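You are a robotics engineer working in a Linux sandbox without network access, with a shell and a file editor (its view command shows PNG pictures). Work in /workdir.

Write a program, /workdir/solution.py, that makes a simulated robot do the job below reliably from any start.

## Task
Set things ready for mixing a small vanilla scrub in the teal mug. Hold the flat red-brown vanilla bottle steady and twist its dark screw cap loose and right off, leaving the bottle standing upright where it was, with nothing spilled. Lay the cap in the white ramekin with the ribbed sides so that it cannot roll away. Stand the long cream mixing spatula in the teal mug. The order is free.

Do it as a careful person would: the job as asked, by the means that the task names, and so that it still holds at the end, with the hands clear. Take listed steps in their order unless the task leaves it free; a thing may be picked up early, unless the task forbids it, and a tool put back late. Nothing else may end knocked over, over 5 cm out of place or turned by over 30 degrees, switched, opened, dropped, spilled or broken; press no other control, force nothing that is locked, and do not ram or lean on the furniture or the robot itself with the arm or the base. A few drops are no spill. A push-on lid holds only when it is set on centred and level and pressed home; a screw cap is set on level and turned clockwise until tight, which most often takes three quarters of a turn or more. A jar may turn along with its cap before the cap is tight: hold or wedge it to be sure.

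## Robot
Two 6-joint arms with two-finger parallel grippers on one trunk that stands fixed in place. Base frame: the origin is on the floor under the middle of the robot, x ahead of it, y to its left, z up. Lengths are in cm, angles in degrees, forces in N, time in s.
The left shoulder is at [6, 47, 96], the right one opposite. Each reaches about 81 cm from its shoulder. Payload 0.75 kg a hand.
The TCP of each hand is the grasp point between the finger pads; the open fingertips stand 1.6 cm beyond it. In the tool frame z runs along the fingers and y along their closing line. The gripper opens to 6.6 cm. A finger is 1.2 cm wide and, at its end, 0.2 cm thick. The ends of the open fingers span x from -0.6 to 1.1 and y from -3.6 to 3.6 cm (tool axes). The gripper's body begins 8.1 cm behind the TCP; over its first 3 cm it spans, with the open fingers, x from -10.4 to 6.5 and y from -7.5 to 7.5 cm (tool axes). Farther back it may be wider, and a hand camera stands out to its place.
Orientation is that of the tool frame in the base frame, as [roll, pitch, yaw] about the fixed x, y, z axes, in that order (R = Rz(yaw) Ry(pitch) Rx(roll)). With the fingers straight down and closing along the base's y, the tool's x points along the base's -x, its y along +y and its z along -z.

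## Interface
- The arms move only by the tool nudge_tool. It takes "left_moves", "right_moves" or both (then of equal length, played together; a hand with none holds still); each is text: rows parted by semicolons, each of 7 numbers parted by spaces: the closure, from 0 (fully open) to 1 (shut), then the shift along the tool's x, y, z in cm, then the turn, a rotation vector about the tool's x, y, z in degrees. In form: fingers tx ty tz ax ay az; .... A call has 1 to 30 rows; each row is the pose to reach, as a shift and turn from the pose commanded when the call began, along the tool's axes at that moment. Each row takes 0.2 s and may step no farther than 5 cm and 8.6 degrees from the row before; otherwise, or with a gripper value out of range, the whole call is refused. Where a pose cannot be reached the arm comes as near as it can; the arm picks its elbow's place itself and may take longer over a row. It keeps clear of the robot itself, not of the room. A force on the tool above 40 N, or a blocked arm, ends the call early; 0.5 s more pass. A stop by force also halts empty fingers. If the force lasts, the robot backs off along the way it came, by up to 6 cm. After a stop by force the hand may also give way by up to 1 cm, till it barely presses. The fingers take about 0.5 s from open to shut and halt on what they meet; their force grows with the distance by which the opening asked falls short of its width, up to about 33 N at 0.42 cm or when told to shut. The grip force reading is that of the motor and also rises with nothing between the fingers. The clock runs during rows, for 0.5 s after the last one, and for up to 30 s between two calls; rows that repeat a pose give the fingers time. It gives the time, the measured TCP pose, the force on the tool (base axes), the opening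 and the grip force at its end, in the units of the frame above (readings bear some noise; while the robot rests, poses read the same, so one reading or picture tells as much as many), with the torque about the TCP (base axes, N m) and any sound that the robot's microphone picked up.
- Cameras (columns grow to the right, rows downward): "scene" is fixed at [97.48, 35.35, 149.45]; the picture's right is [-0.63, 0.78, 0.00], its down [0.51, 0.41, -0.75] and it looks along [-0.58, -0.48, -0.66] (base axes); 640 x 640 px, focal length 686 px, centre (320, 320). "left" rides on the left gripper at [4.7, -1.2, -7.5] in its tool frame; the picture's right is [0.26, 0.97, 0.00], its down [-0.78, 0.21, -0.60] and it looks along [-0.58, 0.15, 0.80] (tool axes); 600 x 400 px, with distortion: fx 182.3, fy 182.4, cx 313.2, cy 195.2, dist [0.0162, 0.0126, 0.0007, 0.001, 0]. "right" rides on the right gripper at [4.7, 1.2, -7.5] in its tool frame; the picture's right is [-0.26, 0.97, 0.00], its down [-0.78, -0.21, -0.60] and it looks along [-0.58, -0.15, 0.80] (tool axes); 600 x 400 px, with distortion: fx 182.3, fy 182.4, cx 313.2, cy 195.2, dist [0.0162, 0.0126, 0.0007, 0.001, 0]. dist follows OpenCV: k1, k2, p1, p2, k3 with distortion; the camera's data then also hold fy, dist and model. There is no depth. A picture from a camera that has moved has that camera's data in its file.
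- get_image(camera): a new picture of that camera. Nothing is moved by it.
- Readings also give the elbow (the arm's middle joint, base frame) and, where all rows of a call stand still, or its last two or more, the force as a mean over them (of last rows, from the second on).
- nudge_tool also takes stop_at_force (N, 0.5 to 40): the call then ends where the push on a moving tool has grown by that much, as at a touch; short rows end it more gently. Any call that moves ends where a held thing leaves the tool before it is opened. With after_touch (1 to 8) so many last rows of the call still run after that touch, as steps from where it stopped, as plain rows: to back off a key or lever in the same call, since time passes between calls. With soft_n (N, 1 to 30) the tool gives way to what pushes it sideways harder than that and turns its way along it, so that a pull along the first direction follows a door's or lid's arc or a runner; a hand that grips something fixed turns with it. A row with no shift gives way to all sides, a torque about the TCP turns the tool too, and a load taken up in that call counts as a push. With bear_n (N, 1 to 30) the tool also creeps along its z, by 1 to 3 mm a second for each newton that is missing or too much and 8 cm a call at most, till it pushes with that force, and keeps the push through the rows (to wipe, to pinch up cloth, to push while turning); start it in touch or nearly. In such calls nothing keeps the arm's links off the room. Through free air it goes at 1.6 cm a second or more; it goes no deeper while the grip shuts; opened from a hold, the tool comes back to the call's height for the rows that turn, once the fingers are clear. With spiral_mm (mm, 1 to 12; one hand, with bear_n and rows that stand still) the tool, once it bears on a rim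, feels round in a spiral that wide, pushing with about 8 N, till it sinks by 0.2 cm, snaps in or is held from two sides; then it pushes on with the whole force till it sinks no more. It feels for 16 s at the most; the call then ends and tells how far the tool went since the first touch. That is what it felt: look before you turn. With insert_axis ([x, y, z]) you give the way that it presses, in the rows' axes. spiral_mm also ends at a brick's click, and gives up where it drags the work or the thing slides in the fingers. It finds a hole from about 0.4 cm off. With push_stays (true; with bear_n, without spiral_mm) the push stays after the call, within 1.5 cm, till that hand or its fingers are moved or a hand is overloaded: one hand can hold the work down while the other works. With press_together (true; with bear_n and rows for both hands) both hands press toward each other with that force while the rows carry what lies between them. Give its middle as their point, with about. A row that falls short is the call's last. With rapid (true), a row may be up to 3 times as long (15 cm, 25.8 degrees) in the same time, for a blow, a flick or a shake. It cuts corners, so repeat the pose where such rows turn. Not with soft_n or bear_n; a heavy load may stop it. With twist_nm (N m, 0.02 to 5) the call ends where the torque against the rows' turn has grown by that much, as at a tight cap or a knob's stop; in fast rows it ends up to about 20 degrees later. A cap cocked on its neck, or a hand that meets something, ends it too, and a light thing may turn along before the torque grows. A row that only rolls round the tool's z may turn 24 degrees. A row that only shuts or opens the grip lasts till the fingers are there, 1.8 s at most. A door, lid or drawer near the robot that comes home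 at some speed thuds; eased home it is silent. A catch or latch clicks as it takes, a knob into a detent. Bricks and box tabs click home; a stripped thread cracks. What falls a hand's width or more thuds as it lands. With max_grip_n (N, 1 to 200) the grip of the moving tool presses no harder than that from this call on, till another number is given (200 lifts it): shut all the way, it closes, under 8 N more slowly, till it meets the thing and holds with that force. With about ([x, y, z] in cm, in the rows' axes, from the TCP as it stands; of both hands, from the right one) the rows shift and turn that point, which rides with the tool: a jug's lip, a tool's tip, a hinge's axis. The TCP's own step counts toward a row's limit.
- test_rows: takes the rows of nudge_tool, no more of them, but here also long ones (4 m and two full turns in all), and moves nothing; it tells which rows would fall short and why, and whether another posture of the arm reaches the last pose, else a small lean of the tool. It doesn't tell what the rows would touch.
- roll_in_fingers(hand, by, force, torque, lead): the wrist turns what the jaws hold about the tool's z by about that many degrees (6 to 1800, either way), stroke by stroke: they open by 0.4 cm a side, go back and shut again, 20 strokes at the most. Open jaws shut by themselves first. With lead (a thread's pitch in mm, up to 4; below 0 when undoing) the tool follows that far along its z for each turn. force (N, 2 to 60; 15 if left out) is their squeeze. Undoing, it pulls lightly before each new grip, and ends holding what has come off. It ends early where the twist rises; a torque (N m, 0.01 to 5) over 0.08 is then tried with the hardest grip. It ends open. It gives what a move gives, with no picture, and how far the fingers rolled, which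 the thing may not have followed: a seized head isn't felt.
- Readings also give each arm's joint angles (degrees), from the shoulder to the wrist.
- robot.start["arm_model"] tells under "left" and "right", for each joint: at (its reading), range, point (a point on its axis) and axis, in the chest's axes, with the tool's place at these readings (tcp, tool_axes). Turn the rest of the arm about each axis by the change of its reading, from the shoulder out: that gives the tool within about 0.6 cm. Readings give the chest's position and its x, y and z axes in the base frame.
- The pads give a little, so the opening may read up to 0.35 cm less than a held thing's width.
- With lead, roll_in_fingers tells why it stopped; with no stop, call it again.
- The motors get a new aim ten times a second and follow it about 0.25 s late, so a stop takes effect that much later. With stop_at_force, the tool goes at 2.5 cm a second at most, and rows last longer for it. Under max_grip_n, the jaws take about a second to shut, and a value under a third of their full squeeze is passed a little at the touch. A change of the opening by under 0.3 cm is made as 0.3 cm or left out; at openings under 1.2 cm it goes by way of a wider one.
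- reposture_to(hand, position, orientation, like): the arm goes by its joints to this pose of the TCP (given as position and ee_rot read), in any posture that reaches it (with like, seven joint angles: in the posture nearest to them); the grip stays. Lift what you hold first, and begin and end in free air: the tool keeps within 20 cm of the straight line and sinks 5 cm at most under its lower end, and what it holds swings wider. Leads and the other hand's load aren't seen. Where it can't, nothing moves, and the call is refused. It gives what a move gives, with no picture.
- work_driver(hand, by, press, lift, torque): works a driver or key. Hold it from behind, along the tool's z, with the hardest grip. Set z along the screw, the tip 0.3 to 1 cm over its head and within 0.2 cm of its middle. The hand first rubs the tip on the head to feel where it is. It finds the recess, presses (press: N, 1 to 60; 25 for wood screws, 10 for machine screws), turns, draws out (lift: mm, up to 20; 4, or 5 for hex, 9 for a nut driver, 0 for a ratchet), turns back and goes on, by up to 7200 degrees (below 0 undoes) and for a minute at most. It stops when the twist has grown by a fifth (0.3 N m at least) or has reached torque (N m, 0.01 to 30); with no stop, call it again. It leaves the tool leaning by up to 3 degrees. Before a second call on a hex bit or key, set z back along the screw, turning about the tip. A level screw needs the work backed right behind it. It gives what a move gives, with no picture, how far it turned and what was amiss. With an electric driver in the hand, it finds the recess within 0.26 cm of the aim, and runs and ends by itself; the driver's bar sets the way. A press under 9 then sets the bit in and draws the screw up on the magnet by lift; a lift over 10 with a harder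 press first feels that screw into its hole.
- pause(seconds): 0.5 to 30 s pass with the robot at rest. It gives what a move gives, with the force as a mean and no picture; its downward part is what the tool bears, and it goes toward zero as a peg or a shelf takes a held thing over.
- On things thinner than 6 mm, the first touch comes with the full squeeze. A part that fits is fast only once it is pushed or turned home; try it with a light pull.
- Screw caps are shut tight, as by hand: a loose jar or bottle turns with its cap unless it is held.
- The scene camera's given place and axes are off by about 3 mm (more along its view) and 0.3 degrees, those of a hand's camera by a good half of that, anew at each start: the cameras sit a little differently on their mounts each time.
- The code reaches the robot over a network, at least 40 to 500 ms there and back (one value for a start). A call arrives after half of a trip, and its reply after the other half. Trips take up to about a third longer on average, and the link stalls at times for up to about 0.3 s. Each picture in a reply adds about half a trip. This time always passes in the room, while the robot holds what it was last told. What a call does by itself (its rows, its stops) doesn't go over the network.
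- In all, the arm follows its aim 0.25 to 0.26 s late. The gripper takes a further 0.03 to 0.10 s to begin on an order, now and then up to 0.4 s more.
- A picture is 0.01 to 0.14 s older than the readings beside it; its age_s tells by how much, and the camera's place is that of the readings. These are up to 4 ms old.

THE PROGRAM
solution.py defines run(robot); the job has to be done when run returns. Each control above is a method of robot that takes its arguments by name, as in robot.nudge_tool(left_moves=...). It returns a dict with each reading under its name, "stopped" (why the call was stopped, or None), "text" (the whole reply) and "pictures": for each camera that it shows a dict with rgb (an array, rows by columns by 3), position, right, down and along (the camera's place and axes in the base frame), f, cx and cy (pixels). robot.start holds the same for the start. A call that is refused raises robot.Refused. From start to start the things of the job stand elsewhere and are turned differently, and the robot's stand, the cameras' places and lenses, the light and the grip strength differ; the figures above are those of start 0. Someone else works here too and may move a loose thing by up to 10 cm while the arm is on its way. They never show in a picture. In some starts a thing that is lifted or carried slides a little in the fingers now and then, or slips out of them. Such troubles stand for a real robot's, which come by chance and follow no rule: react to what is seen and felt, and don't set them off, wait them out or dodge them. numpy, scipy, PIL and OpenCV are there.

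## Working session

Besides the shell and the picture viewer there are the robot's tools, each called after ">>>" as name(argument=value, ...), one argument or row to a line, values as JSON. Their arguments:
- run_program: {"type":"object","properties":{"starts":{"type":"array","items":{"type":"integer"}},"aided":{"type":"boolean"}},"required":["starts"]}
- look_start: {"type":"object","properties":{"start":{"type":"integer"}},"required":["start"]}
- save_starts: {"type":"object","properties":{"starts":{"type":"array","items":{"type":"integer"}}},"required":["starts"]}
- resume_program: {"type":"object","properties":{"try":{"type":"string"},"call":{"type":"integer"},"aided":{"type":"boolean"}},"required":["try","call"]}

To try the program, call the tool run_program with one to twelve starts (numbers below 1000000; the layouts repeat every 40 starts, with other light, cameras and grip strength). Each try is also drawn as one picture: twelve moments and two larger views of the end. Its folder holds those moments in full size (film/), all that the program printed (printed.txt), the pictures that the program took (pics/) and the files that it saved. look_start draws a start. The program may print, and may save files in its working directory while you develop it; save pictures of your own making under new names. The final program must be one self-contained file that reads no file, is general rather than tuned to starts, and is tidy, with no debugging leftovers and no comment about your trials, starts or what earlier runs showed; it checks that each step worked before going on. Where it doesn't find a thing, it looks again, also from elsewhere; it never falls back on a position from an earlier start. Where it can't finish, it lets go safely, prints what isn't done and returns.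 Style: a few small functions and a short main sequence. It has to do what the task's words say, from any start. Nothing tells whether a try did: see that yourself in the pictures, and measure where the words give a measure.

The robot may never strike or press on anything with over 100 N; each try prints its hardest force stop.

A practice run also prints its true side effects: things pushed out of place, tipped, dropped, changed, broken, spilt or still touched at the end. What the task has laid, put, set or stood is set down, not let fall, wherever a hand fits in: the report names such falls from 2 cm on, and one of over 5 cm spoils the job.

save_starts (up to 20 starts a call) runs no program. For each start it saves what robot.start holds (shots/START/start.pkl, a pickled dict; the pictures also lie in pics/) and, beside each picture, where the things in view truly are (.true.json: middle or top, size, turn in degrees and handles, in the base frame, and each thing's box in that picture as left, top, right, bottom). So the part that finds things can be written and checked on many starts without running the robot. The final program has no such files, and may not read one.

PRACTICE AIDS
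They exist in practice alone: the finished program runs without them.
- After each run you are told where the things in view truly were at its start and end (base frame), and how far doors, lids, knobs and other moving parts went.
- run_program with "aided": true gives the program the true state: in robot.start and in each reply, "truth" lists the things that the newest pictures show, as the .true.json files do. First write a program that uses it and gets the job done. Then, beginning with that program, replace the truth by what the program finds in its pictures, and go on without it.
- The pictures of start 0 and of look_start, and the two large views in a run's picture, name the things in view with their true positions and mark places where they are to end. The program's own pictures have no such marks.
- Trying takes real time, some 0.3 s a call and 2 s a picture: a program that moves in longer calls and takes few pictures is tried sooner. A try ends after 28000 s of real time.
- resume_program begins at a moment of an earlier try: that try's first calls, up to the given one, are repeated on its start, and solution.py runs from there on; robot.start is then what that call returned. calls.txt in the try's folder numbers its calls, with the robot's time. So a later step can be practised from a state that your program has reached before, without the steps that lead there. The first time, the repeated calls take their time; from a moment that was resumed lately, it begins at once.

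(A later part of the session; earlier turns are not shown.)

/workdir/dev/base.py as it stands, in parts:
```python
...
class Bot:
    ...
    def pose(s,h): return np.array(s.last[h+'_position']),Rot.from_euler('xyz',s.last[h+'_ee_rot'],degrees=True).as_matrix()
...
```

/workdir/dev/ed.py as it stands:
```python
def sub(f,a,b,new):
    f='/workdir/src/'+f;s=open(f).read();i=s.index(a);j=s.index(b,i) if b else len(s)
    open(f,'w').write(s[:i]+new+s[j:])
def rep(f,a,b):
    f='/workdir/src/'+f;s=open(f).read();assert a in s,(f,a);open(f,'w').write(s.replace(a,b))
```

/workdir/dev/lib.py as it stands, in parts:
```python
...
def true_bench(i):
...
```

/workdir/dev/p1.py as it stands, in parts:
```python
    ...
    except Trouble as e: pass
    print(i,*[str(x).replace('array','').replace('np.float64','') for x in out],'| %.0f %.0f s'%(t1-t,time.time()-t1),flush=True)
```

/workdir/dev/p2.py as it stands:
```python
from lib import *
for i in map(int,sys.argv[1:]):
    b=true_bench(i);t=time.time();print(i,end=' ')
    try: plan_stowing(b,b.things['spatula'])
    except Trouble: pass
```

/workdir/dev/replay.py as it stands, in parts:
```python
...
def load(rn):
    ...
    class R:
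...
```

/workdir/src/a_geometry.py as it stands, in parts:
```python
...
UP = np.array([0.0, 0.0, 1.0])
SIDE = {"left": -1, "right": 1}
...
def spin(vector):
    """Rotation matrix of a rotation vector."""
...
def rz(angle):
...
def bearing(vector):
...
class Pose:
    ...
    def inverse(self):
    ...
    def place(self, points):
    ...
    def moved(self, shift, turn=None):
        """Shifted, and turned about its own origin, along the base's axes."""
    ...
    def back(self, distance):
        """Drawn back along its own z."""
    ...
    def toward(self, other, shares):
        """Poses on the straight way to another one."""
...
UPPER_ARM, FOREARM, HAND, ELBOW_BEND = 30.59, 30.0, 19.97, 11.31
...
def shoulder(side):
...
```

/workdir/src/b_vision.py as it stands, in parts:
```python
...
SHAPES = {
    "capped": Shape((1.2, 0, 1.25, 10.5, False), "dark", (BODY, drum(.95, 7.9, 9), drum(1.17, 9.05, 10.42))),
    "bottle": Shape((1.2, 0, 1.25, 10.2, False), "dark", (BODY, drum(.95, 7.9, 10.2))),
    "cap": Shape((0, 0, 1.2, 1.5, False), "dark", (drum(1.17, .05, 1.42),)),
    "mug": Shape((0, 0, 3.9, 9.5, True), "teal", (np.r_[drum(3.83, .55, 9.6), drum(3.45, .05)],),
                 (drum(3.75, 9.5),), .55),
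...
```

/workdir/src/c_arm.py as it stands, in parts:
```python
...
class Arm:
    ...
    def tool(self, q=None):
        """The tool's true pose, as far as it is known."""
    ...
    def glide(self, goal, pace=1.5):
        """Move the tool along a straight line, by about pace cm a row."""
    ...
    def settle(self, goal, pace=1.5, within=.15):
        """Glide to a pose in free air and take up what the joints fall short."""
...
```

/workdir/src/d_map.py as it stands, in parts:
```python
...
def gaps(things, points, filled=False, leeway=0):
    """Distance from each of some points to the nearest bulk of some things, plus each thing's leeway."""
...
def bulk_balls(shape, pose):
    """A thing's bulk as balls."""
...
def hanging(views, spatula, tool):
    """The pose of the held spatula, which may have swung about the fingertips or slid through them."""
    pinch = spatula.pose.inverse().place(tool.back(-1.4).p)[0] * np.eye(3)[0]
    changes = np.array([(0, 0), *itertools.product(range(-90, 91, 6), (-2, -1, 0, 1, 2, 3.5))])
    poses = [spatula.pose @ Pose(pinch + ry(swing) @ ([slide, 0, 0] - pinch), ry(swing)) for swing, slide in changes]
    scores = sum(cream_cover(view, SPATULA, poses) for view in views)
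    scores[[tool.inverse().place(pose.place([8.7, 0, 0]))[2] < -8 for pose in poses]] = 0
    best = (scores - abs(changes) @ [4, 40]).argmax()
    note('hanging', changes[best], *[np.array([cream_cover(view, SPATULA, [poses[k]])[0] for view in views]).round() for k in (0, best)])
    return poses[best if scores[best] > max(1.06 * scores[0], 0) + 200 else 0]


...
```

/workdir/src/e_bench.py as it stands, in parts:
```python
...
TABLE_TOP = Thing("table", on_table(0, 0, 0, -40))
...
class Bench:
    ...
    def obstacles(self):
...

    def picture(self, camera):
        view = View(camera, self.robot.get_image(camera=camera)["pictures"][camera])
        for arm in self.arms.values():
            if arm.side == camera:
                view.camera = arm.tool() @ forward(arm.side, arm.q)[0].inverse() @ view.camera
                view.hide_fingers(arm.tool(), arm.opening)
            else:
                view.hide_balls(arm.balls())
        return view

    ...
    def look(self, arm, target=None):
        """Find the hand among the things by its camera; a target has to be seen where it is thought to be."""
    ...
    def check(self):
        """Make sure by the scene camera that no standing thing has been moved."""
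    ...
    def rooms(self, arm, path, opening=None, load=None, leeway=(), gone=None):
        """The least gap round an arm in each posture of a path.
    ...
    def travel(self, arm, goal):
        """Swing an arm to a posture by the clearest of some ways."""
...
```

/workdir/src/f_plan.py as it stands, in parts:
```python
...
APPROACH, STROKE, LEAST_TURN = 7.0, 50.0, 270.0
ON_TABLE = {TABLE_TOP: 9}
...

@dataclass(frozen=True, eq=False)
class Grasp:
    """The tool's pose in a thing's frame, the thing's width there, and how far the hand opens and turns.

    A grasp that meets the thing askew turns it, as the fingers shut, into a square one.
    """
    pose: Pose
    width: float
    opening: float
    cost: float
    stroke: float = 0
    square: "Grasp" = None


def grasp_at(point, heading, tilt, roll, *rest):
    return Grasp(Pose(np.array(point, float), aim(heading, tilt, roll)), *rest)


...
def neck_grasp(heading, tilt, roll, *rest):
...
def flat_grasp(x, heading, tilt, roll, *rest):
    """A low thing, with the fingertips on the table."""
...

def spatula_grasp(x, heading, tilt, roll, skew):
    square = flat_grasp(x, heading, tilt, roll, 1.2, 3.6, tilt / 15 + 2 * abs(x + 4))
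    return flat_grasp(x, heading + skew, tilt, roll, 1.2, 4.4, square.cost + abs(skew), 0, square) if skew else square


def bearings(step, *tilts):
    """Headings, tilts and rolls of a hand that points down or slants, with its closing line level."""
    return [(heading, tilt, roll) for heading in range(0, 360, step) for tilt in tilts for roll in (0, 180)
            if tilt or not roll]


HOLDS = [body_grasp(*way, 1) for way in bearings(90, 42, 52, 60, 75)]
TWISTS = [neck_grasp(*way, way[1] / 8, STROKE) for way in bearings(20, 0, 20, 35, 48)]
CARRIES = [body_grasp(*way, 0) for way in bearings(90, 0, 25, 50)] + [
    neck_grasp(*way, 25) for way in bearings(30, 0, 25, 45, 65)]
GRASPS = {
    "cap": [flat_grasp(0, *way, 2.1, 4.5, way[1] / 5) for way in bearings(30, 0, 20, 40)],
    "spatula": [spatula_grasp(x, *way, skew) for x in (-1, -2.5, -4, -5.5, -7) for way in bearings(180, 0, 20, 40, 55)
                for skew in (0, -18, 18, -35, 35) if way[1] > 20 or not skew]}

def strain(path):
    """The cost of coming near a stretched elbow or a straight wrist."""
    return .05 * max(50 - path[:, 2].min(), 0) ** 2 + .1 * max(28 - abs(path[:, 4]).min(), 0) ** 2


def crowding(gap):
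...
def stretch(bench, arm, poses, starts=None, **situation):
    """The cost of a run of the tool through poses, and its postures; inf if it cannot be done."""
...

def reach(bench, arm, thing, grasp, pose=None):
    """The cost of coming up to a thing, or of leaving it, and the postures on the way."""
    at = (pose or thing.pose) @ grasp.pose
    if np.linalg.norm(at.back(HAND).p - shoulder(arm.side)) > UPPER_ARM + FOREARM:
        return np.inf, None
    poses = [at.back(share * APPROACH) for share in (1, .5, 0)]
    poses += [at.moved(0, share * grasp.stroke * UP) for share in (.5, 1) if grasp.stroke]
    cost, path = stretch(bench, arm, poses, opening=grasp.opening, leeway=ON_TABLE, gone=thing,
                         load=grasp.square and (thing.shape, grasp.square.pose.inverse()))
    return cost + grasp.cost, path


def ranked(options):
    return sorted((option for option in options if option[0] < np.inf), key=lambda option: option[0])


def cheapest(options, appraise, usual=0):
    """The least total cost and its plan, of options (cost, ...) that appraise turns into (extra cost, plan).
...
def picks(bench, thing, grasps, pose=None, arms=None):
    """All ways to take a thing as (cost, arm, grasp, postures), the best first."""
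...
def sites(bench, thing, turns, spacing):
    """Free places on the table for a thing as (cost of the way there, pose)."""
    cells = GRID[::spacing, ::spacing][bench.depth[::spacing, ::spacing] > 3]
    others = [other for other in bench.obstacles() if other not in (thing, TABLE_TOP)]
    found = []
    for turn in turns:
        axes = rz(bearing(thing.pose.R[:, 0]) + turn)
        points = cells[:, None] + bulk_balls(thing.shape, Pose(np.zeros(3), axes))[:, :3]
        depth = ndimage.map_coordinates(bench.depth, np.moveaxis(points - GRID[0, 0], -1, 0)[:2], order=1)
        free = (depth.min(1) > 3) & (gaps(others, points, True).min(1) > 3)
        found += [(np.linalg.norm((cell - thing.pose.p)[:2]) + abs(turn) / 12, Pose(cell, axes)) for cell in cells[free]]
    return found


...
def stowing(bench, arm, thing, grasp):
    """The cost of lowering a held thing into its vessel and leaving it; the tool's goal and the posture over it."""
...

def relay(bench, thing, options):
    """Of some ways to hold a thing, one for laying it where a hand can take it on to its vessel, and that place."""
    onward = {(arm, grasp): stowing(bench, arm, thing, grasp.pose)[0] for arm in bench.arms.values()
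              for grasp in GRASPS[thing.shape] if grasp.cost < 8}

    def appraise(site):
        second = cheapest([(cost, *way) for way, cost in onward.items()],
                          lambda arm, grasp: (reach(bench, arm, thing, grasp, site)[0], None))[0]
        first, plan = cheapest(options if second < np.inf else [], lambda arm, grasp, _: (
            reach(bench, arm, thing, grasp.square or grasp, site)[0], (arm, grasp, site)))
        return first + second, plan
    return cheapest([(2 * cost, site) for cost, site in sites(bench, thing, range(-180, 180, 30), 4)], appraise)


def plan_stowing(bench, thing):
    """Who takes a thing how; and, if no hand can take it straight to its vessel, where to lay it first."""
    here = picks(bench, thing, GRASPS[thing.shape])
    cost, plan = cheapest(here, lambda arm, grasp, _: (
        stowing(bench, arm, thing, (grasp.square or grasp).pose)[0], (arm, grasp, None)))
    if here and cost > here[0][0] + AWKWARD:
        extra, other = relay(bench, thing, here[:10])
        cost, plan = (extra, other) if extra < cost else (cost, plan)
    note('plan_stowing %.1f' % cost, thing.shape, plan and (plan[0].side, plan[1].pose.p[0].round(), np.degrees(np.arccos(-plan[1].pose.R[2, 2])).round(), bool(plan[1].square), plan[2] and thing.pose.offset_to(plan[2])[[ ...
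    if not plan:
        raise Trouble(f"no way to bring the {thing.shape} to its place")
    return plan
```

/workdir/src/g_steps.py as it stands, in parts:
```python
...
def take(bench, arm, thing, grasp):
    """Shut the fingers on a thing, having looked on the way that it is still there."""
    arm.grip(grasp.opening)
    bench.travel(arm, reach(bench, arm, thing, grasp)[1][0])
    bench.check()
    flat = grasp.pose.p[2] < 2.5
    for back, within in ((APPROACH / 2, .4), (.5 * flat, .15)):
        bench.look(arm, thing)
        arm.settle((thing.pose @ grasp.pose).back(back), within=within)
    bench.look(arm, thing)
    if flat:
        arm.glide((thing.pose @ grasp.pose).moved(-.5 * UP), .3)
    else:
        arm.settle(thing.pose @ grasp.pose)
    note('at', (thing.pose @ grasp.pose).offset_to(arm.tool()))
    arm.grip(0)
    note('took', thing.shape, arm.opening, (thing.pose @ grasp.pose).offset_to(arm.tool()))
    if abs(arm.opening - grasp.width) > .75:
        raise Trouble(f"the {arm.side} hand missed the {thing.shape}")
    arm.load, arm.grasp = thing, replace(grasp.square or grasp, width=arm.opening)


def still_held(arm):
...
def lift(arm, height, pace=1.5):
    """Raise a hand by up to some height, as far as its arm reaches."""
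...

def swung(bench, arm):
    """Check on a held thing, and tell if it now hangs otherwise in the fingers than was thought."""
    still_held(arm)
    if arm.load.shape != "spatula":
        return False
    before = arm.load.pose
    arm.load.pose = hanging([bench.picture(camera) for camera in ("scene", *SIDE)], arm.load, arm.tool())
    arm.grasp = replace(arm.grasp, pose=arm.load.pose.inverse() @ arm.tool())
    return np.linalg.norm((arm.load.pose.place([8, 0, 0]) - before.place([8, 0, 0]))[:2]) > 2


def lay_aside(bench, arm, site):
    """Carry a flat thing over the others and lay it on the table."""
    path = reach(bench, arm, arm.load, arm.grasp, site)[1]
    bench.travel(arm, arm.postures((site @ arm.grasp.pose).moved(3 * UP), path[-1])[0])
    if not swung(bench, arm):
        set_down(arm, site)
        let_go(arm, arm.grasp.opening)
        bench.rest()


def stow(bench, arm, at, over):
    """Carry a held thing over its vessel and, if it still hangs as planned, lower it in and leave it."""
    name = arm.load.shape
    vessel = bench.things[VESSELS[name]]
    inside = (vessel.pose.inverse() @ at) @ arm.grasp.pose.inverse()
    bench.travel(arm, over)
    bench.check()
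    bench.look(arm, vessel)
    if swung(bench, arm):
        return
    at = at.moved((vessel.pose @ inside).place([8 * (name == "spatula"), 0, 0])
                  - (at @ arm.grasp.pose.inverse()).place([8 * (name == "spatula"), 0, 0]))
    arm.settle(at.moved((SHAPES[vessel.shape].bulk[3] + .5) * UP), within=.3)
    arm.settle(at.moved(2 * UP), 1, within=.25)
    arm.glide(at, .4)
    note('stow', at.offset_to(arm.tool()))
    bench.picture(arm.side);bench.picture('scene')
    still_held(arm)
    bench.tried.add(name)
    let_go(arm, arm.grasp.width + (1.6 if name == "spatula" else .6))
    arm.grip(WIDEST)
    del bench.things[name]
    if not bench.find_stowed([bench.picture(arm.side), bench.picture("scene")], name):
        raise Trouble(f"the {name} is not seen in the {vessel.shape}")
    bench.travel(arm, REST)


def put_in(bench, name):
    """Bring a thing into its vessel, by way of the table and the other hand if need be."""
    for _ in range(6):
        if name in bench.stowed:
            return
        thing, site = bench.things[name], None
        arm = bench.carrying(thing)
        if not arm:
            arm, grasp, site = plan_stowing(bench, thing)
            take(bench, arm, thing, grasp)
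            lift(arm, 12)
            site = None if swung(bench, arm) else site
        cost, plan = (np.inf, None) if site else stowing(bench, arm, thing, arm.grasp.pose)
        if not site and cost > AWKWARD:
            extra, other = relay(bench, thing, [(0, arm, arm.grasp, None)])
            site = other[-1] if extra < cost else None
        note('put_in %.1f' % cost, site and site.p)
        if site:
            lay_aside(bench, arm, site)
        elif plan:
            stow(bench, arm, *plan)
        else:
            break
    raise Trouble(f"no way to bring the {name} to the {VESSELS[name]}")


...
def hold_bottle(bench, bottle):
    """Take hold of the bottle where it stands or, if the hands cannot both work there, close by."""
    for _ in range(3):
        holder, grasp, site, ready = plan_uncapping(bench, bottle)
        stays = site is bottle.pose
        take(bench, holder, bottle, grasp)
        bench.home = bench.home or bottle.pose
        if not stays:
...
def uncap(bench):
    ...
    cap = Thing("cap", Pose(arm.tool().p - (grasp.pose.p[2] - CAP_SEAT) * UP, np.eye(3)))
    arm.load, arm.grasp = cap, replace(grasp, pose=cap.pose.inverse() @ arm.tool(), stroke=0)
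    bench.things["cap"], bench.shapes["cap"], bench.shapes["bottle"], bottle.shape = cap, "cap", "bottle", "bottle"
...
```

View /workdir/dev/z.png

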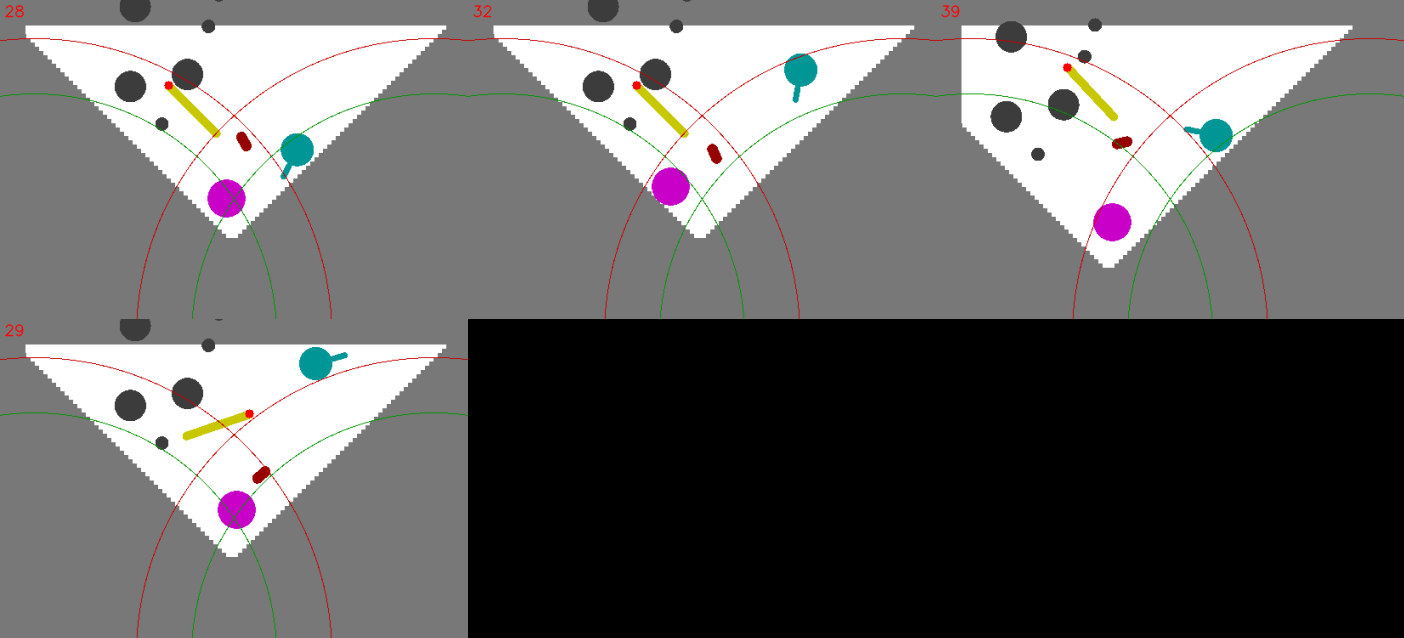

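```bash
cd /workdir/dev; cat > p3.py <<'E'
from lib import *
for i in map(int,sys.argv[1:]):
    b=true_bench(i);T=b.things['spatula'];out=[]
    for arm in b.arms.values():
      for x,h,tilt,roll,s in itertools.product((2,-1,-4,-5.5,-6.5),(0,180),(20,30,40,50),(0,180),(18,35,50,-18,-35,-50)):
        g=flat_grasp(x,h+s,tilt,roll,1.2,4.4+(abs(s)>40),0);at=T.pose@g.pose
        piv=np.array([6. if x<0 else -6,0,0]);new=T.pose@Pose(piv-rz(s)@piv,rz(s));end=new@flat_grasp(x,h,tilt,roll,1.2,4.4,0).pose
        c,p=stretch(b,arm,[at.back(7),at.back(3.5),at,*at.toward(end,(.5,1))],opening=g.opening,leeway=ON_TABLE,gone=T)
        if c<np.inf:
            B=bulk_balls('spatula',new);gap=(gaps([t for t in b.obstacles() if t not in(T,TABLE_TOP)],B[:,:3])-1).min()
            out.append((round(c),arm.side,x,h,tilt,roll,s,round(float(gap),1),round(p[:,2].min())))
    print(i,len(out),*sorted(out)[:8],sep='\n   ')
E
python p3.py 28 32 39 29 33 | sed 's/np.float64//g'
```

```text
28
   6
   (29, 'left', -5.5, 0, 40, 0, -50, -1.1, 67)
   (31, 'left', -4, 0, 50, 0, -50, -1.1, 74)
   (34, 'left', -6.5, 0, 40, 0, -50, -1.1, 67)
   (35, 'left', -4, 0, 40, 0, -50, -1.1, 67)
   (42, 'left', -4, 0, 30, 180, -50, -1.1, 58)
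   (44, 'left', -4, 0, 30, 0, -50, -1.1, 57)
32
   2
   (38, 'left', -4, 0, 30, 0, -50, -1.1, 57)
   (42, 'left', -4, 0, 30, 180, -50, -1.1, 58)
39
   0
29
   9
   (8, 'left', -1, 0, 30, 0, 35, 7.2, 47)
   (16, 'left', -4, 0, 20, 180, 18, 5.5, 39)
   (27, 'left', -1, 0, 30, 0, 18, 5.5, 44)
   (31, 'left', -4, 0, 20, 0, 35, 7.2, 41)
   (31, 'left', -1, 0, 30, 180, 18, 5.5, 45)
   (44, 'left', 2, 0, 40, 0, 18, 3.6, 39)
   (47, 'left', -1, 0, 40, 180, 18, 5.5, 60)
   (50, 'left', -1, 0, 40, 0, 35, 7.2, 62)
33
   10
   (17, 'left', -1, 0, 20, 0, 35, 6.5, 48)
   (17, 'left', 2, 0, 20, 0, -18, 3.3, 38)
   (21, 'left', -1, 0, 20, 180, 35, 6.5, 48)
   (24, 'left', 2, 0, 30, 0, -18, 3.3, 57)
   (24, 'left', 2, 0, 30, 180, -35, 3.7, 47)
   (33, 'left', 2, 0, 30, 0, 18, 2.9, 60)
   (37, 'left', -1, 0, 30, 0, 35, 6.5, 61)
   (38, 'left', 2, 0, 20, 0, 18, 2.9, 42)
```

```bash
cd /workdir/dev; cat > p3.py <<'E'
from lib import *
for i in map(int,sys.argv[2:]):
    b=true_bench(i);T=b.things['spatula'];out=[];print(T.pose.p,bearing(T.pose.R[:,0]))
    if sys.argv[1]=='nb': b.things.pop('bottle')
    for arm in b.arms.values():
      for x,h,tilt,roll,s in itertools.product((2,-1,-2.5,-4,-5.5,-6.5),(0,180),(20,27,34,41,48,55),(0,180),(18,35,50,60,-18,-35,-50,-60)):
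        g=flat_grasp(x,h+s,tilt,roll,1.2,4.4+(abs(s)>40),0);at=T.pose@g.pose
        for pv in (7.5,x):
          piv=np.array([pv if x<0 else -pv,0,0]);new=T.pose@Pose(piv-rz(s)@piv,rz(s));end=new@flat_grasp(x,h,tilt,roll,1.2,4.4,0).pose
          c,p=stretch(b,arm,[at.back(7),at.back(3.5),at,*at.toward(end,(.5,1))],opening=g.opening,leeway=ON_TABLE,gone=T)
          if c<np.inf:
            B=bulk_balls('spatula',new);gap=(gaps([t for t in b.obstacles() if t not in(T,TABLE_TOP)],B[:,:3])-1).min()
            out.append((round(c),arm.side,x,h,tilt,roll,s,pv,round(float(gap),1),round(p[:,2].min())))
    print(i,len(out),*sorted(out)[:10],sep='\n   ')
E
python p3.py b 39 32| sed 's/np.float64//g'; python p3.py nb 39 | sed 's/np.float64//g'
```

```text
[63.3 18.6 76. ] 43.0
39
   20
   (10, 'left', -5.5, 180, 20, 180, 50, -5.5, -1.2, 42)
   (13, 'left', -6.5, 180, 20, 180, 50, -6.5, -1.2, 45)
   (16, 'left', -4, 180, 20, 180, 50, -4, -1.2, 38)
   (18, 'left', -5.5, 180, 20, 180, 60, -5.5, -1.2, 49)
   (24, 'left', -5.5, 180, 20, 0, 60, -5.5, -1.2, 49)
   (26, 'left', -6.5, 180, 20, 0, 50, -6.5, -1.2, 44)
   (27, 'left', -6.5, 180, 27, 180, 60, -6.5, -0.4, 59)
   (27, 'left', -4, 180, 20, 180, 60, -4, -1.2, 46)
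   (28, 'left', -5.5, 180, 20, 0, 50, -5.5, -1.2, 42)
   (28, 'left', -4, 0, 20, 0, -50, -4, 3.1, 56)
[59.2  9.7 76. ] 45.0
32
   43
   (11, 'left', -1, 0, 34, 0, -35, -1, -1.2, 50)
   (12, 'left', -6.5, 180, 20, 0, 60, -6.5, 1.8, 43)
   (18, 'left', -6.5, 180, 27, 180, 60, -6.5, 1.8, 55)
   (18, 'left', -4, 0, 27, 0, -60, -4, 2.2, 58)
   (18, 'left', -4, 0, 27, 180, -60, -4, 2.2, 59)
   (18, 'left', -2.5, 0, 27, 0, -35, -2.5, -1.2, 42)
   (19, 'left', -6.5, 180, 20, 180, 60, -6.5, 1.8, 44)
   (19, 'left', -6.5, 180, 27, 0, 60, -6.5, 1.8, 54)
   (19, 'left', -4, 0, 20, 0, -60, -4, 2.2, 46)
   (19, 'left', -4, 0, 20, 0, -50, -4, 0.5, 42)
[63.3 18.6 76. ] 43.0
39
   232
   (0, 'left', -6.5, 0, 27, 0, -35, -6.5, 1.5, 62)
   (0, 'left', -6.5, 0, 27, 0, -18, -6.5, -1.2, 50)
   (0, 'left', -6.5, 0, 27, 180, -35, -6.5, 1.5, 62)
   (0, 'left', -6.5, 0, 27, 180, -18, -6.5, -1.2, 50)
   (0, 'left', -6.5, 0, 34, 0, -35, -6.5, 1.5, 68)
   (0, 'left', -6.5, 0, 34, 0, -18, -6.5, -1.2, 54)
   (0, 'left', -6.5, 0, 34, 180, -35, -6.5, 1.5, 68)
   (0, 'left', -6.5, 0, 34, 180, -18, -6.5, -1.2, 55)
   (0, 'left', -5.5, 0, 34, 0, -18, -5.5, -1.2, 54)
   (0, 'left', -5.5, 0, 34, 180, -18, -5.5, -1.2, 54)
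```

```bash
cd /workdir/dev; python - <<'E'
from ed import *
sub('f_plan.py','@dataclass(frozen=True, eq=False)\nclass Grasp:','def grasp_at(','''@dataclass(frozen=True, eq=False)
class Grasp:
    """The tool's pose in a thing's frame, the thing's width there, how far the hand opens, and a cost.

    The hand may then go on to a second pose: to turn the cap, or to draw round a thing that it
    meets askew. Such a thing ends in a square grasp as the fingers shut.
    """
    pose: Pose
    width: float
    opening: float
    cost: float
    then: Pose = None
    square: "Grasp" = None


''')
sub('f_plan.py','def spatula_grasp(','def bearings(','''def twist_grasp(heading, tilt, roll):
    grasp = neck_grasp(heading, tilt, roll, tilt / 8)
    return replace(grasp, then=grasp.pose.moved(0, STROKE * UP))


def spatula_grasp(x, heading, tilt, roll):
    return flat_grasp(x, heading, tilt, roll, 1.2, 3.6, tilt / 15 + 2 * abs(x + 4))


def skew_grasp(x, heading, tilt, roll, skew, arm):
    """The spatula met askew, and drawn round a point that lies an arm's length toward its blade."""
    square = spatula_grasp(x, heading, tilt, roll)
    pose = flat_grasp(x, heading + skew, tilt, roll, 0, 0, 0).pose
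    then = pose.moved(arm * (np.eye(3) - rz(skew))[:, 0])
    return Grasp(pose, 1.2, 3.8 + abs(skew) / 35, square.cost + abs(skew) + arm, then, square)


''')
sub('f_plan.py','TWISTS = [','CARRIES =','TWISTS = [twist_grasp(*way) for way in bearings(20, 0, 20, 35, 48)]\n')
sub('f_plan.py','    "spatula": [spatula_grasp','def strain(','''    "spatula": [spatula_grasp(x, *way) for x in (2, -1, -2.5, -4, -5.5, -7) for way in bearings(180, 0, 20, 30, 40, 55)]}
SKEWS = [skew_grasp(x, *way, skew, arm) for x in (-1, -4, -5.5) for way in bearings(180, 20, 30, 40, 55)
         for skew in (-50, -35, -18, 18, 35, 50) for arm in (0, 8 - x)]


''')
sub('f_plan.py','def reach(','def ranked(','''def reach(bench, arm, thing, grasp, pose=None):
    """The cost of coming up to a thing, or of leaving it, and the postures on the way."""
    pose = pose or thing.pose
    at = pose @ grasp.pose
    if np.linalg.norm(at.back(HAND).p - shoulder(arm.side)) > UPPER_ARM + FOREARM:
        return np.inf, None
    poses = [at.back(share * APPROACH) for share in (1, .5, 0)]
    poses += at.toward(pose @ grasp.then, (.5, 1)) if grasp.then else []
    cost, path = stretch(bench, arm, poses, opening=grasp.opening, leeway=ON_TABLE, gone=thing)
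    if grasp.square and cost < np.inf:
        swept = pose.toward(poses[-1] @ grasp.square.pose.inverse(), np.linspace(.2, 1, 5))
        points = np.array([bulk_balls(thing.shape, step)[:, :3] for step in swept])
        cost += crowding(gaps(bench.round_about(thing), points).min() + .3)
    return cost + grasp.cost, path


''')
rep('f_plan.py','''    others = [other for other in bench.obstacles() if other not in (thing, TABLE_TOP)]
    found = []''','''    others, found = bench.round_about(thing), []''')
rep('e_bench.py','''    def picture(self, camera):''','''    def round_about(self, thing):
        return [other for other in self.obstacles() if other not in (thing, TABLE_TOP)]

    def picture(self, camera):''')
rep('f_plan.py','''    here = picks(bench, thing, GRASPS[thing.shape])
''','''    here = picks(bench, thing, GRASPS[thing.shape])
    if thing.shape == "spatula" and not (here and here[0][0] < 25):
        here = ranked(here + picks(bench, thing, SKEWS))
''')
rep('f_plan.py','bool(plan[1].square),',"plan[1].square and (bearing(plan[1].pose.R[:, 1]).round() % 180 - 90, np.linalg.norm(plan[1].then.p - plan[1].pose.p).round()),")
rep('g_steps.py','''        arm.glide((thing.pose @ grasp.pose).moved(-.5 * UP), .3)
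''','''        for pose in filter(None, (grasp.pose, grasp.then)):
            arm.glide((thing.pose @ pose).moved(-.5 * UP), .4)
''')
rep('g_steps.py',', stroke=0)',', then=None)')
sub('g_steps.py','def swung(bench, arm):','def lay_aside(','''def swung(bench, arm):
    """Check on a held thing, and tell if it now hangs otherwise in the fingers than was thought."""
    still_held(arm)
    if arm.load.shape != "spatula":
        return False
    pose = hanging([bench.picture(camera) for camera in ("scene", *SIDE)], arm.load, arm.tool())
    if pose:
        arm.load.pose, arm.grasp = pose, replace(arm.grasp, pose=pose.inverse() @ arm.tool())
    return bool(pose)


''')
rep('d_map.py','return poses[best if scores[best] > max(1.06 * scores[0], 0) + 200 else 0]','return poses[best] if scores[best] > max(1.06 * scores[0], 0) + 200 else None')
rep('d_map.py','"""The pose of the held spatula, which may have swung about the fingertips or slid through them."""','"""The new pose of the held spatula, if it has swung about the fingertips or slid through them."""')
rep('d_map.py','(-2, -1, 0, 1, 2, 3.5)','(-2, -1, 0, 1, 2, 3, 4.5)')
sub('g_steps.py','    inside = (vessel.pose.inverse()','    arm.settle(at.moved((SHAPES','''    within = at.moved(-vessel.pose.p)
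    bench.travel(arm, over)
    bench.check()
    bench.look(arm, vessel)
    if swung(bench, arm):
        return
    at = within.moved(vessel.pose.p)
''')
rep('g_steps.py','''            lift(arm, 12)
            site = None if swung(bench, arm) else site
''','''            lift(arm, 12)
        if swung(bench, arm):
            site = None
''')
E
sed -i 's/r=hanging(V,Thing(.spatula.,p),tool)/r=hanging(V,Thing("spatula",p),tool) or p/' h1.py
(timeout 550 python p1.py $(seq 0 2 39) > pa.txt 2>&1 &  timeout 550 python p1.py $(seq 1 2 39) > pb.txt 2>&1; wait); cat pa.txt pb.txt | paste - - | sort -n | sed 's/plan_stowing//; s/plan_uncapping//; s/spatula//; s/[()]//g; s/\.0,/,/g; s/  */ /g'
```

```text
0 119.3 'left', -4, 0, None, [ 3., -8., -90.] 	 29.1 'left', 4.6, 75, [0., 0., 0.], True twist 6 tilt 20 elbow 50 q5 57 hold elbow 67 cap 32 | 2 0 s
1 8.4 'left', -4, 0, None, None 	 26.0 'left', 2.5, 60, [0., 0., 0.], True twist 22 tilt 20 elbow 36 q5 62 hold elbow 97 cap 32 | 0 0 s
2 13.4 'left', -3, 20, None, None 	 106.3 'right', 2.5, 42, [0., 0., 0.], True twist 62 tilt 48 elbow 33 q5 30 hold elbow 56 cap 21 | 0 17 s
3 55.5 'left', -5, 20, None, [-6., -0., 30.] 	 25.3 'right', 4.6, 60, [0., 0., 0.], True twist 13 tilt 20 elbow 51 q5 54 hold elbow 60 cap 13 | 5 1 s
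4 41.1 'left', -3, 40, None, [-9., -2., 0.] 	 119.6 'left', 4.6, 25, [-6., -3., -0.], False | 3 14 s
5 21.8 'left', -3, 30, None, [ -2., 1., -30.] 	 124.2 'left', 2.2, 25, [-4., 1., 0.], False | 2 31 s
6 29.1 'left', -4, 0, None, None 	 41.1 'left', 2.5, 42, [0., 0., 0.], True twist 38 tilt 20 elbow 60 q5 49 hold elbow 94 cap inf | 0 1 s
7 65.3 'left', -3, 0, None, None 	 28.0 'right', 2.5, 60, [0., 0., 0.], True twist 13 tilt 20 elbow 50 q5 50 hold elbow 75 cap 13 | 4 1 s
8 4.7 'left', -4, 0, None, None 	 24.8 'left', 2.5, 52, [0., 0., 0.], True twist 20 tilt 20 elbow 49 q5 52 hold elbow 86 cap 14 | 0 1 s
9 11.2 'left', -6, 20, None, None 	 146.0 'left', 2.5, 25, [-13., 7., 30.], False | 0 39 s
10 31.1 'right', -5, 20, None, None 	 132.1 'right', 2.5, 0, [ 0., 14., 0.], False | 0 26 s
11 8.1 'left', -6, 30, None, None 	 34.0 'right', 2.5, 52, [0., 0., 0.], True twist 23 tilt 35 elbow 61 q5 31 hold elbow 64 cap 17 | 0 1 s
12 17.1 'left', -5, 20, None, [-2., -1., 30.] 	 133.1 'left', 4.6, 60, [-17., 5., -30.], True twist 12 tilt 20 elbow 48 q5 57 hold elbow 87 cap 13 | 1 18 s
13 29.0 'left', -3, 20, None, None 	 41.6 'right', 4.6, 60, [0., 0., 0.], True twist 28 tilt 35 elbow 34 q5 34 hold elbow 102 cap 17 | 0 1 s
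14 54.7 'left', -0, 30, None, [ -3., -1., -30.] 	 11.7 'right', 2.5, 60, [0., 0., 0.], True twist 11 tilt 20 elbow 57 q5 48 hold elbow 92 cap 14 | 4 1 s
15 49.6 'left', -4, 0, None, [-11., -16., 0.] 	 49.6 'right', 4.6, 75, [0., 0., 0.], True twist 27 tilt 20 elbow 38 q5 61 hold elbow 80 cap 13 | 3 0 s
16 4.1 'right', -5, 20, None, None 	 30.7 'right', 4.6, 60, [0., 0., 0.], True twist 16 tilt 35 elbow 46 q5 34 hold elbow 78 cap 17 | 0 1 s
17 64.6 'left', -3, 30, 18, 0, [ 1., -2., 30.] 	 20.2 'right', 2.5, 60, [0., 0., 0.], True twist 10 tilt 20 elbow 57 q5 54 hold elbow 39 cap 13 | 5 1 s
18 13.9 'left', -7, 0, None, None 	 25.3 'right', 4.6, 60, [0., 0., 0.], True twist 13 tilt 20 elbow 64 q5 46 hold elbow 95 cap 13 | 0 1 s
19 6.7 'left', -5, 20, None, None 	 110.8 'left', 4.6, 25, [-3., 0., 0.], False | 0 14 s
20 8.8 'left', -7, 40, None, None 	 11.4 'right', 2.5, 60, [0., 0., 0.], True twist 11 tilt 20 elbow 56 q5 49 hold elbow 52 cap 14 | 0 1 s
21 15.4 'left', -5, 20, None, None 	 95.9 'right', 2.5, 42, [-6., 2., 30.], True twist 32 tilt 20 elbow 49 q5 51 hold elbow 56 cap 13 | 0 6 s
22 63.5 'left', 3, 20, None, [ -2., -7., -30.] 	 140.6 'left', 2.2, 45, [-6., 3., 0.], False | 2 18 s
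23 55.5 'left', -3, 20, None, [ -8., 4., -150.] 	 30.1 'left', 2.5, 60, [0., 0., 0.], True twist 13 tilt 20 elbow 53 q5 52 hold elbow 91 cap 16 | 3 1 s
24 34.9 'left', -5, 20, None, None 	 25.2 'left', 2.5, 60, [0., 0., 0.], True twist 14 tilt 20 elbow 55 q5 53 hold elbow 90 cap inf | 0 0 s
25 94.0 'left', -2, 40, None, [-20., 8., -90.] 	 45.4 'right', 2.5, 42, [0., 0., 0.], True twist 41 tilt 20 elbow 47 q5 53 hold elbow 56 cap 16 | 6 0 s
26 52.5 'left', -5, 20, None, [ 2., -13., 0.] 	 93.9 'left', 2.5, 52, [-6., -7., 0.], True twist 22 tilt 20 elbow 47 q5 55 hold elbow 62 cap 16 | 2 5 s
27 4.0 'left', -5, 40, None, None 	 133.5 'left', 2.5, 60, [-10., -7., -30.], True twist 37 tilt 20 elbow 33 q5 62 hold elbow 99 cap 13 | 0 21 s
28 inf None 	 61.0 'left', 4.6, 60, [0., 0., 0.], True twist 34 tilt 20 elbow 41 q5 61 hold elbow 78 cap 16 | 0 0 s
29 inf None 	 67.4 'left', 2.5, 42, [0., 0., 0.], True twist 49 tilt 35 elbow 59 q5 29 hold elbow 67 cap 19 | 3 0 s
30 11.0 'right', -8, 40, None, None 	 12.9 'left', 2.5, 60, [0., 0., 0.], True twist 10 tilt 20 elbow 64 q5 50 hold elbow 72 cap 16 | 0 1 s
31 71.0 'left', -0, 20, None, [ -9., -11., -60.] 	 54.8 'left', 4.6, 75, [0., 0., 0.], True twist 27 tilt 20 elbow 31 q5 60 hold elbow 83 cap 18 | 3 0 s
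32 inf None 	 61.4 'left', 4.6, 42, [0., 0., 0.], True twist 46 tilt 35 elbow 46 q5 32 hold elbow 70 cap 30 | 0 0 s
33 67.6 'left', 1, 20, None, [-0., 1., 30.] 	 18.7 'right', 2.5, 75, [0., 0., 0.], True twist 2 tilt 0 elbow 67 q5 70 hold elbow 58 cap 9 | 5 1 s
34 29.8 'right', -8, 40, None, None 	 30.3 'right', 4.6, 75, [0., 0., 0.], True twist 8 tilt 20 elbow 49 q5 57 hold elbow 71 cap 13 | 0 0 s
35 2.7 'right', -5, 30, None, None 	 120.8 'left', 2.5, 42, [-12., -4., -30.], True twist 34 tilt 20 elbow 49 q5 56 hold elbow 50 cap 38 | 0 24 s
36 2.9 'left', -4, 0, None, None 	 23.6 'left', 2.5, 52, [0., 0., 0.], True twist 22 tilt 20 elbow 45 q5 59 hold elbow 95 cap 76 | 0 0 s
37 15.2 'left', -8, 40, None, None 	 27.1 'right', 4.6, 75, [0., 0., 0.], True twist 4 tilt 0 elbow 71 q5 68 hold elbow 73 cap 9 | 1 1 s
38 40.3 'left', -6, 0, None, None 	 41.7 'right', 2.5, 52, [0., 0., 0.], True twist 25 tilt 35 elbow 54 q5 42 hold elbow 62 cap 17 | 0 1 s
39 inf None 	 99.9 'left', 2.5, 52, [-8., -9., 0.], True twist 21 tilt 20 elbow 48 q5 57 hold elbow 97 cap 32 | 0 14 s
```

```bash
cd /workdir/dev; cat > p4.py <<'E'
from lib import *
import lib
for i in map(int,sys.argv[1:]):
    b=true_bench(i);T=b.things['spatula'];print(i)
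    H=picks(b,T,GRASPS['spatula']+SKEWS)
    for c,a,g,p in H[:6]: print('  ',round(c),a.side,g.pose.p[0].round(1),np.degrees(np.arccos(-g.pose.R[2,2])).round(),g.square and bearing(g.pose.R[:,1]).round()%180-90,g.then and np.linalg.norm(g.then.p-g.pose.p).round())
    for a in b.arms.values():
        on=sorted((round(stowing(b,a,T,g.pose)[0],1),g.pose.p[0].round(),np.degrees(np.arccos(-g.pose.R[2,2])).round(),round(g.cost)) for g in GRASPS['spatula']);print('  onward',a.side,on[:6])
    arm=b.arms['left']
    for g in SKEWS:
        at=T.pose@g.pose;poses=[at.back(7),at.back(3.5),at,*at.toward(T.pose@g.then,(.5,1))]
        c,p=stretch(b,arm,poses,opening=4.2,leeway=ON_TABLE,gone=T)
        if c<np.inf and not H:
            swept=T.pose.toward(poses[-1]@g.square.pose.inverse(),np.linspace(.2,1,5));pts=np.array([bulk_balls('spatula',s)[:,:3] for s in swept])
            print('   x',round(c),g.pose.p[0].round(1),np.degrees(np.arccos(-g.pose.R[2,2])).round(),bearing(g.pose.R[:,1]).round()%180-90,np.linalg.norm(g.then.p-g.pose.p).round(),gaps(b.round_about(T),pts).min(1).round(1),b.rooms(arm,p,opening=g.opening,leeway=ON_TABLE,gone=T).round(1))
E
python p4.py 28 32 29 | sed 's/np.float64//g'
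```

```text
28
  onward left [((0.1), (-8.0), (30.0), 8), ((0.1), (-8.0), (30.0), 8), ((0.3), (-6.0), (30.0), 5), ((0.4), (-8.0), (40.0), 9), ((0.4), (-6.0), (30.0), 5), ((0.5), (-8.0), (40.0), 9)]
  onward right [((0.0), (-8.0), (20.0), 7), ((0.0), (-8.0), (20.0), 7), ((0.0), (-8.0), (30.0), 8), ((0.0), (-8.0), (30.0), 8), ((0.0), (-8.0), (40.0), 9), ((0.0), (-8.0), (40.0), 9)]
   x 19 -1.6 30.0 -35.0 0.0 [ 0.3 -0.2 -0.2 -0.2 -0.2] [3.4 0.9 0.9 0.9 0.9]
   x 19 -1.7 30.0 -35.0 0.0 [ 0.3 -0.2 -0.2 -0.2 -0.2] [3.4 0.9 0.9 0.9 0.9]
   x 25 -1.8 40.0 -35.0 0.0 [ 0.3 -0.2 -0.2 -0.2 -0.2] [2.6 0.9 0.7 0.7 0.7]
   x 23 -1.8 55.0 -50.0 0.0 [-0.1 -0.2 -0.2 -0.2 -0.2] [2.7 2.1 0.7 0.7 0.7]
   x 44 -4.5 30.0 -50.0 0.0 [-0.2 -0.2 -0.2 -0.2  1.5] [3.3 2.  0.2 0.2 0.2]
   x 44 -4.5 30.0 -50.0 10.0 [ 1.4  1.4  1.4  0.8 -0.2] [3.3 2.  0.2 0.1 1.6]
   x 42 -4.5 30.0 -50.0 0.0 [-0.2 -0.2 -0.2 -0.2  1.5] [3.3 2.  0.3 0.3 0.3]
   x 42 -4.5 30.0 -50.0 10.0 [ 1.4  1.4  1.4  0.8 -0.2] [ 3.3  2.   0.3 -0.   1.7]
   x 15 -4.6 40.0 -50.0 0.0 [-0.2 -0.2 -0.2 -0.2  1.5] [4.2 2.5 1.  1.  1. ]
   x 17 -4.6 40.0 -50.0 10.0 [ 1.4  1.4  1.4  0.8 -0.2] [4.2 2.5 1.  0.6 1.7]
   x 34 -4.8 55.0 -50.0 0.0 [-0.2 -0.2 -0.2 -0.2  1.5] [0.4 0.8 0.7 0.7 0.7]
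   x 34 -4.8 55.0 -50.0 10.0 [ 1.4  1.4  1.4  0.8 -0.2] [0.4 0.8 0.7 0.6 0.7]
   x 54 -3.6 20.0 50.0 0.0 [ 3.1  3.2  1.5 -0.2 -0.2] [4.  3.  0.3 0.3 0.3]
   x 28 -6.1 40.0 -50.0 0.0 [-0.2 -0.2 -0.2  0.5  2.5] [3.7 1.8 0.6 0.6 0.6]
   x 29 -6.1 40.0 -50.0 11.0 [ 1.4  1.4  1.4  0.8 -0.2] [3.7 1.8 0.6 1.7 3. ]
32
  onward left [(inf, (-8.0), (20.0), 7), (inf, (-8.0), (20.0), 7), (inf, (-8.0), (30.0), 8), (inf, (-8.0), (30.0), 8), (inf, (-8.0), (40.0), 9), (inf, (-8.0), (40.0), 9)]
  onward right [((0.0), (-8.0), (20.0), 7), ((0.0), (-8.0), (30.0), 8), ((0.0), (-8.0), (30.0), 8), ((0.0), (-8.0), (40.0), 9), ((0.0), (-8.0), (40.0), 9), ((0.0), (-8.0), (55.0), 10)]
   x 18 -1.6 30.0 -35.0 0.0 [ 0.3 -0.2 -0.2 -0.2 -0.2] [3.3 1.8 1.  1.  1. ]
   x 27 -1.7 30.0 -35.0 0.0 [ 0.3 -0.2 -0.2 -0.2 -0.2] [3.3 1.8 0.6 0.6 0.6]
   x 19 -1.8 40.0 -35.0 0.0 [ 0.3 -0.2 -0.2 -0.2 -0.2] [2.  0.9 1.3 1.3 1.3]
   x 19 -4.3 20.0 -50.0 0.0 [-0.2 -0.2 -0.2 -0.2  1.5] [3.8 1.7 1.  1.  1. ]
   x 19 -4.4 20.0 -50.0 0.0 [-0.2 -0.2 -0.2 -0.2  1.5] [3.8 1.7 1.  1.  1. ]
   x 19 -4.5 30.0 -50.0 0.0 [-0.2 -0.2 -0.2 -0.2  1.5] [3.8 1.6 0.9 0.9 0.9]
   x 32 -4.5 30.0 -50.0 10.0 [ 1.4  1.4  1.4  0.8 -0.2] [3.8 1.6 0.9 0.1 1.6]
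   x 19 -4.5 30.0 -50.0 0.0 [-0.2 -0.2 -0.2 -0.2  1.5] [3.8 1.6 0.9 0.9 0.9]
   x 38 -4.5 30.0 -50.0 10.0 [ 1.4  1.4  1.4  0.8 -0.2] [ 3.8  1.6  0.9 -0.   1.7]
   x 31 -4.7 40.0 -50.0 0.0 [-0.2 -0.2 -0.2 -0.2  1.5] [3.5 1.  0.5 0.5 0.5]
   x 54 -3.6 20.0 50.0 0.0 [ 3.1  3.2  1.5 -0.2 -0.2] [4.  3.  0.3 0.3 0.3]
29
   36 left -4.6 20.0 18.0 0.0
   48 left -4.6 20.0 18.0 4.0
   51 left -1.6 30.0 35.0 0.0
   53 left -1.7 30.0 18.0 0.0
   57 left -1.8 30.0 18.0 0.0
   60 left -1.6 30.0 35.0 5.0
  onward left [(inf, (-8.0), (20.0), 7), (inf, (-8.0), (20.0), 7), (inf, (-8.0), (30.0), 8), (inf, (-8.0), (30.0), 8), (inf, (-8.0), (40.0), 9), (inf, (-8.0), (40.0), 9)]
  onward right [((0.0), (-8.0), (20.0), 7), ((0.0), (-8.0), (30.0), 8), ((0.0), (-8.0), (30.0), 8), ((0.0), (-8.0), (40.0), 9), ((0.0), (-8.0), (40.0), 9), ((0.0), (-8.0), (55.0), 10)]
```

```bash
cd /workdir/dev; python - <<'E'
from ed import *
sub('f_plan.py','def skew_grasp(','def bearings(','''def skew_grasp(x, heading, tilt, roll, skew, draw):
    """The spatula met askew. It is drawn round its blade by some angle or, with none, turns in the fingers."""
    square, pivot = spatula_grasp(x, heading, tilt, roll), np.array([8 if draw else x, 0, 0])
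    turn = rz(np.sign(skew) * draw or skew)
    return Grasp(flat_grasp(x, heading + skew, tilt, roll, 0, 0, 0).pose, 1.2, 3.6 + abs(skew) / 40,
                 square.cost + abs(skew) + draw / 3, Pose(pivot - turn @ pivot, turn) @ square.pose, square)


''')
rep('f_plan.py','''skew, arm) for x in (-1, -4, -5.5) for way in bearings(180, 20, 30, 40, 55)
         for skew in (-50, -35, -18, 18, 35, 50) for arm in (0, 8 - x)]''','''skew, draw) for x in (-1, -4, -5.5) for way in bearings(180, 20, 30, 40, 55)
         for skew in (-50, -35, -18, 18, 35, 50) for draw in (0, 25, 36)]''')
E
cat > p5.py <<'E'
from lib import *
for i in map(int,sys.argv[1:]):
    b=true_bench(i);T=b.things['spatula'];L,R=b.arms.values()
    S=sites(b,T,range(-180,180,30),3);print(len(S))
    D=lambda g:(g.pose.p[0].round(),np.degrees(np.arccos(-g.pose.R[2,2])).round(),bearing(g.pose.R[:,2]).round())
    n=0
    for c,s in sorted(S,key=lambda o:o[0]):
        if abs(s.p[1])>14: continue
        r=picks(b,T,GRASPS['spatula'],s,[R])
        if r:
            l=picks(b,T,GRASPS['spatula'],s,[L])
            if l: print(s.p[:2],bearing(s.R[:,0]).round(),'R',round(r[0][0]),D(r[0][2]),'L',[(round(o[0]),*D(o[2])) for o in l[:3]]);n+=1
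            if n>12: break
E
python p2.py 28 32 39 | sed 's/np.float64//g'; timeout 400 python p5.py 29 | sed 's/np.float64//g;s/[()]//g'
```

```text
28 plan_stowing 84.7 spatula ('left', (-5.0), (40.0), ((-50.0), (5.0)), None)
32 plan_stowing 164.1 spatula ('left', (-4.0), (20.0), ((-50.0), (5.0)), array([-15., -17., -90.]))
39 plan_stowing inf spatula None
502
[53. -4.] 109.0 R 13 -6.0, 40.0, 0.0 L [21, 3.0, 30.0, 180.0, 22, 3.0, 30.0, 180.0, 23, 3.0, 40.0, 180.0]
```

```bash
cd /workdir/dev; python - <<'E'
from ed import *
sub('f_plan.py','def relay(','def plan_stowing(','''def relay(bench, thing, options):
    """Of some ways to hold a thing, one for laying it where a hand can take it on to its vessel, and that place.

    The thing may be rolled a little to one side as it is let go.
    """
    onward = [(stowing(bench, arm, thing, grasp.pose)[0], arm, grasp) for arm in bench.arms.values()
              for grasp in GRASPS[thing.shape] if grasp.cost < 9]

    def appraise(site):
        second = cheapest(onward, lambda arm, grasp: (reach(bench, arm, thing, grasp, site)[0], None))[0]
        ways = [(cost + abs(roll) / 2, arm, grasp, site @ Pose(abs(roll) / 80 * UP, spin([roll, 0., 0.])))
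                for cost, arm, grasp, _ in options for roll in (0, -22, 22) if second < np.inf]
        first, plan = cheapest(ways, lambda arm, grasp, pose: (
            reach(bench, arm, thing, grasp.square or grasp, pose)[0], (arm, grasp, pose)))
        return first + second, plan
    return cheapest([(2 * cost, site) for cost, site in sites(bench, thing, range(-180, 180, 30), 4)], appraise)


''')
E
time python p2.py 29 32 0 25 31 22 17| sed 's/np.float64//g'
```

```text
29 plan_stowing inf spatula None
32 plan_stowing 164.1 spatula ('left', (-4.0), (20.0), ((-50.0), (5.0)), array([-15., -17., -90.]))
0 plan_stowing 88.2 spatula ('left', (-4.0), (0.0), None, array([   7.,  -12., -118.]))
25 plan_stowing 94.0 spatula ('left', (-2.0), (40.0), None, array([-20.,   8., -90.]))
31 plan_stowing 69.2 spatula ('left', (-2.0), (30.0), None, array([  -5.,   -7., -118.]))
22 plan_stowing 62.5 spatula ('left', (3.0), (20.0), None, array([ -2.,  -7., -30.]))
17 plan_stowing 51.6 spatula ('left', (-3.0), (30.0), ((18.0), (0.0)), array([ 1., -2., 30.]))
real	0m31.835s
user	0m31.435s
sys	0m0.178s
```

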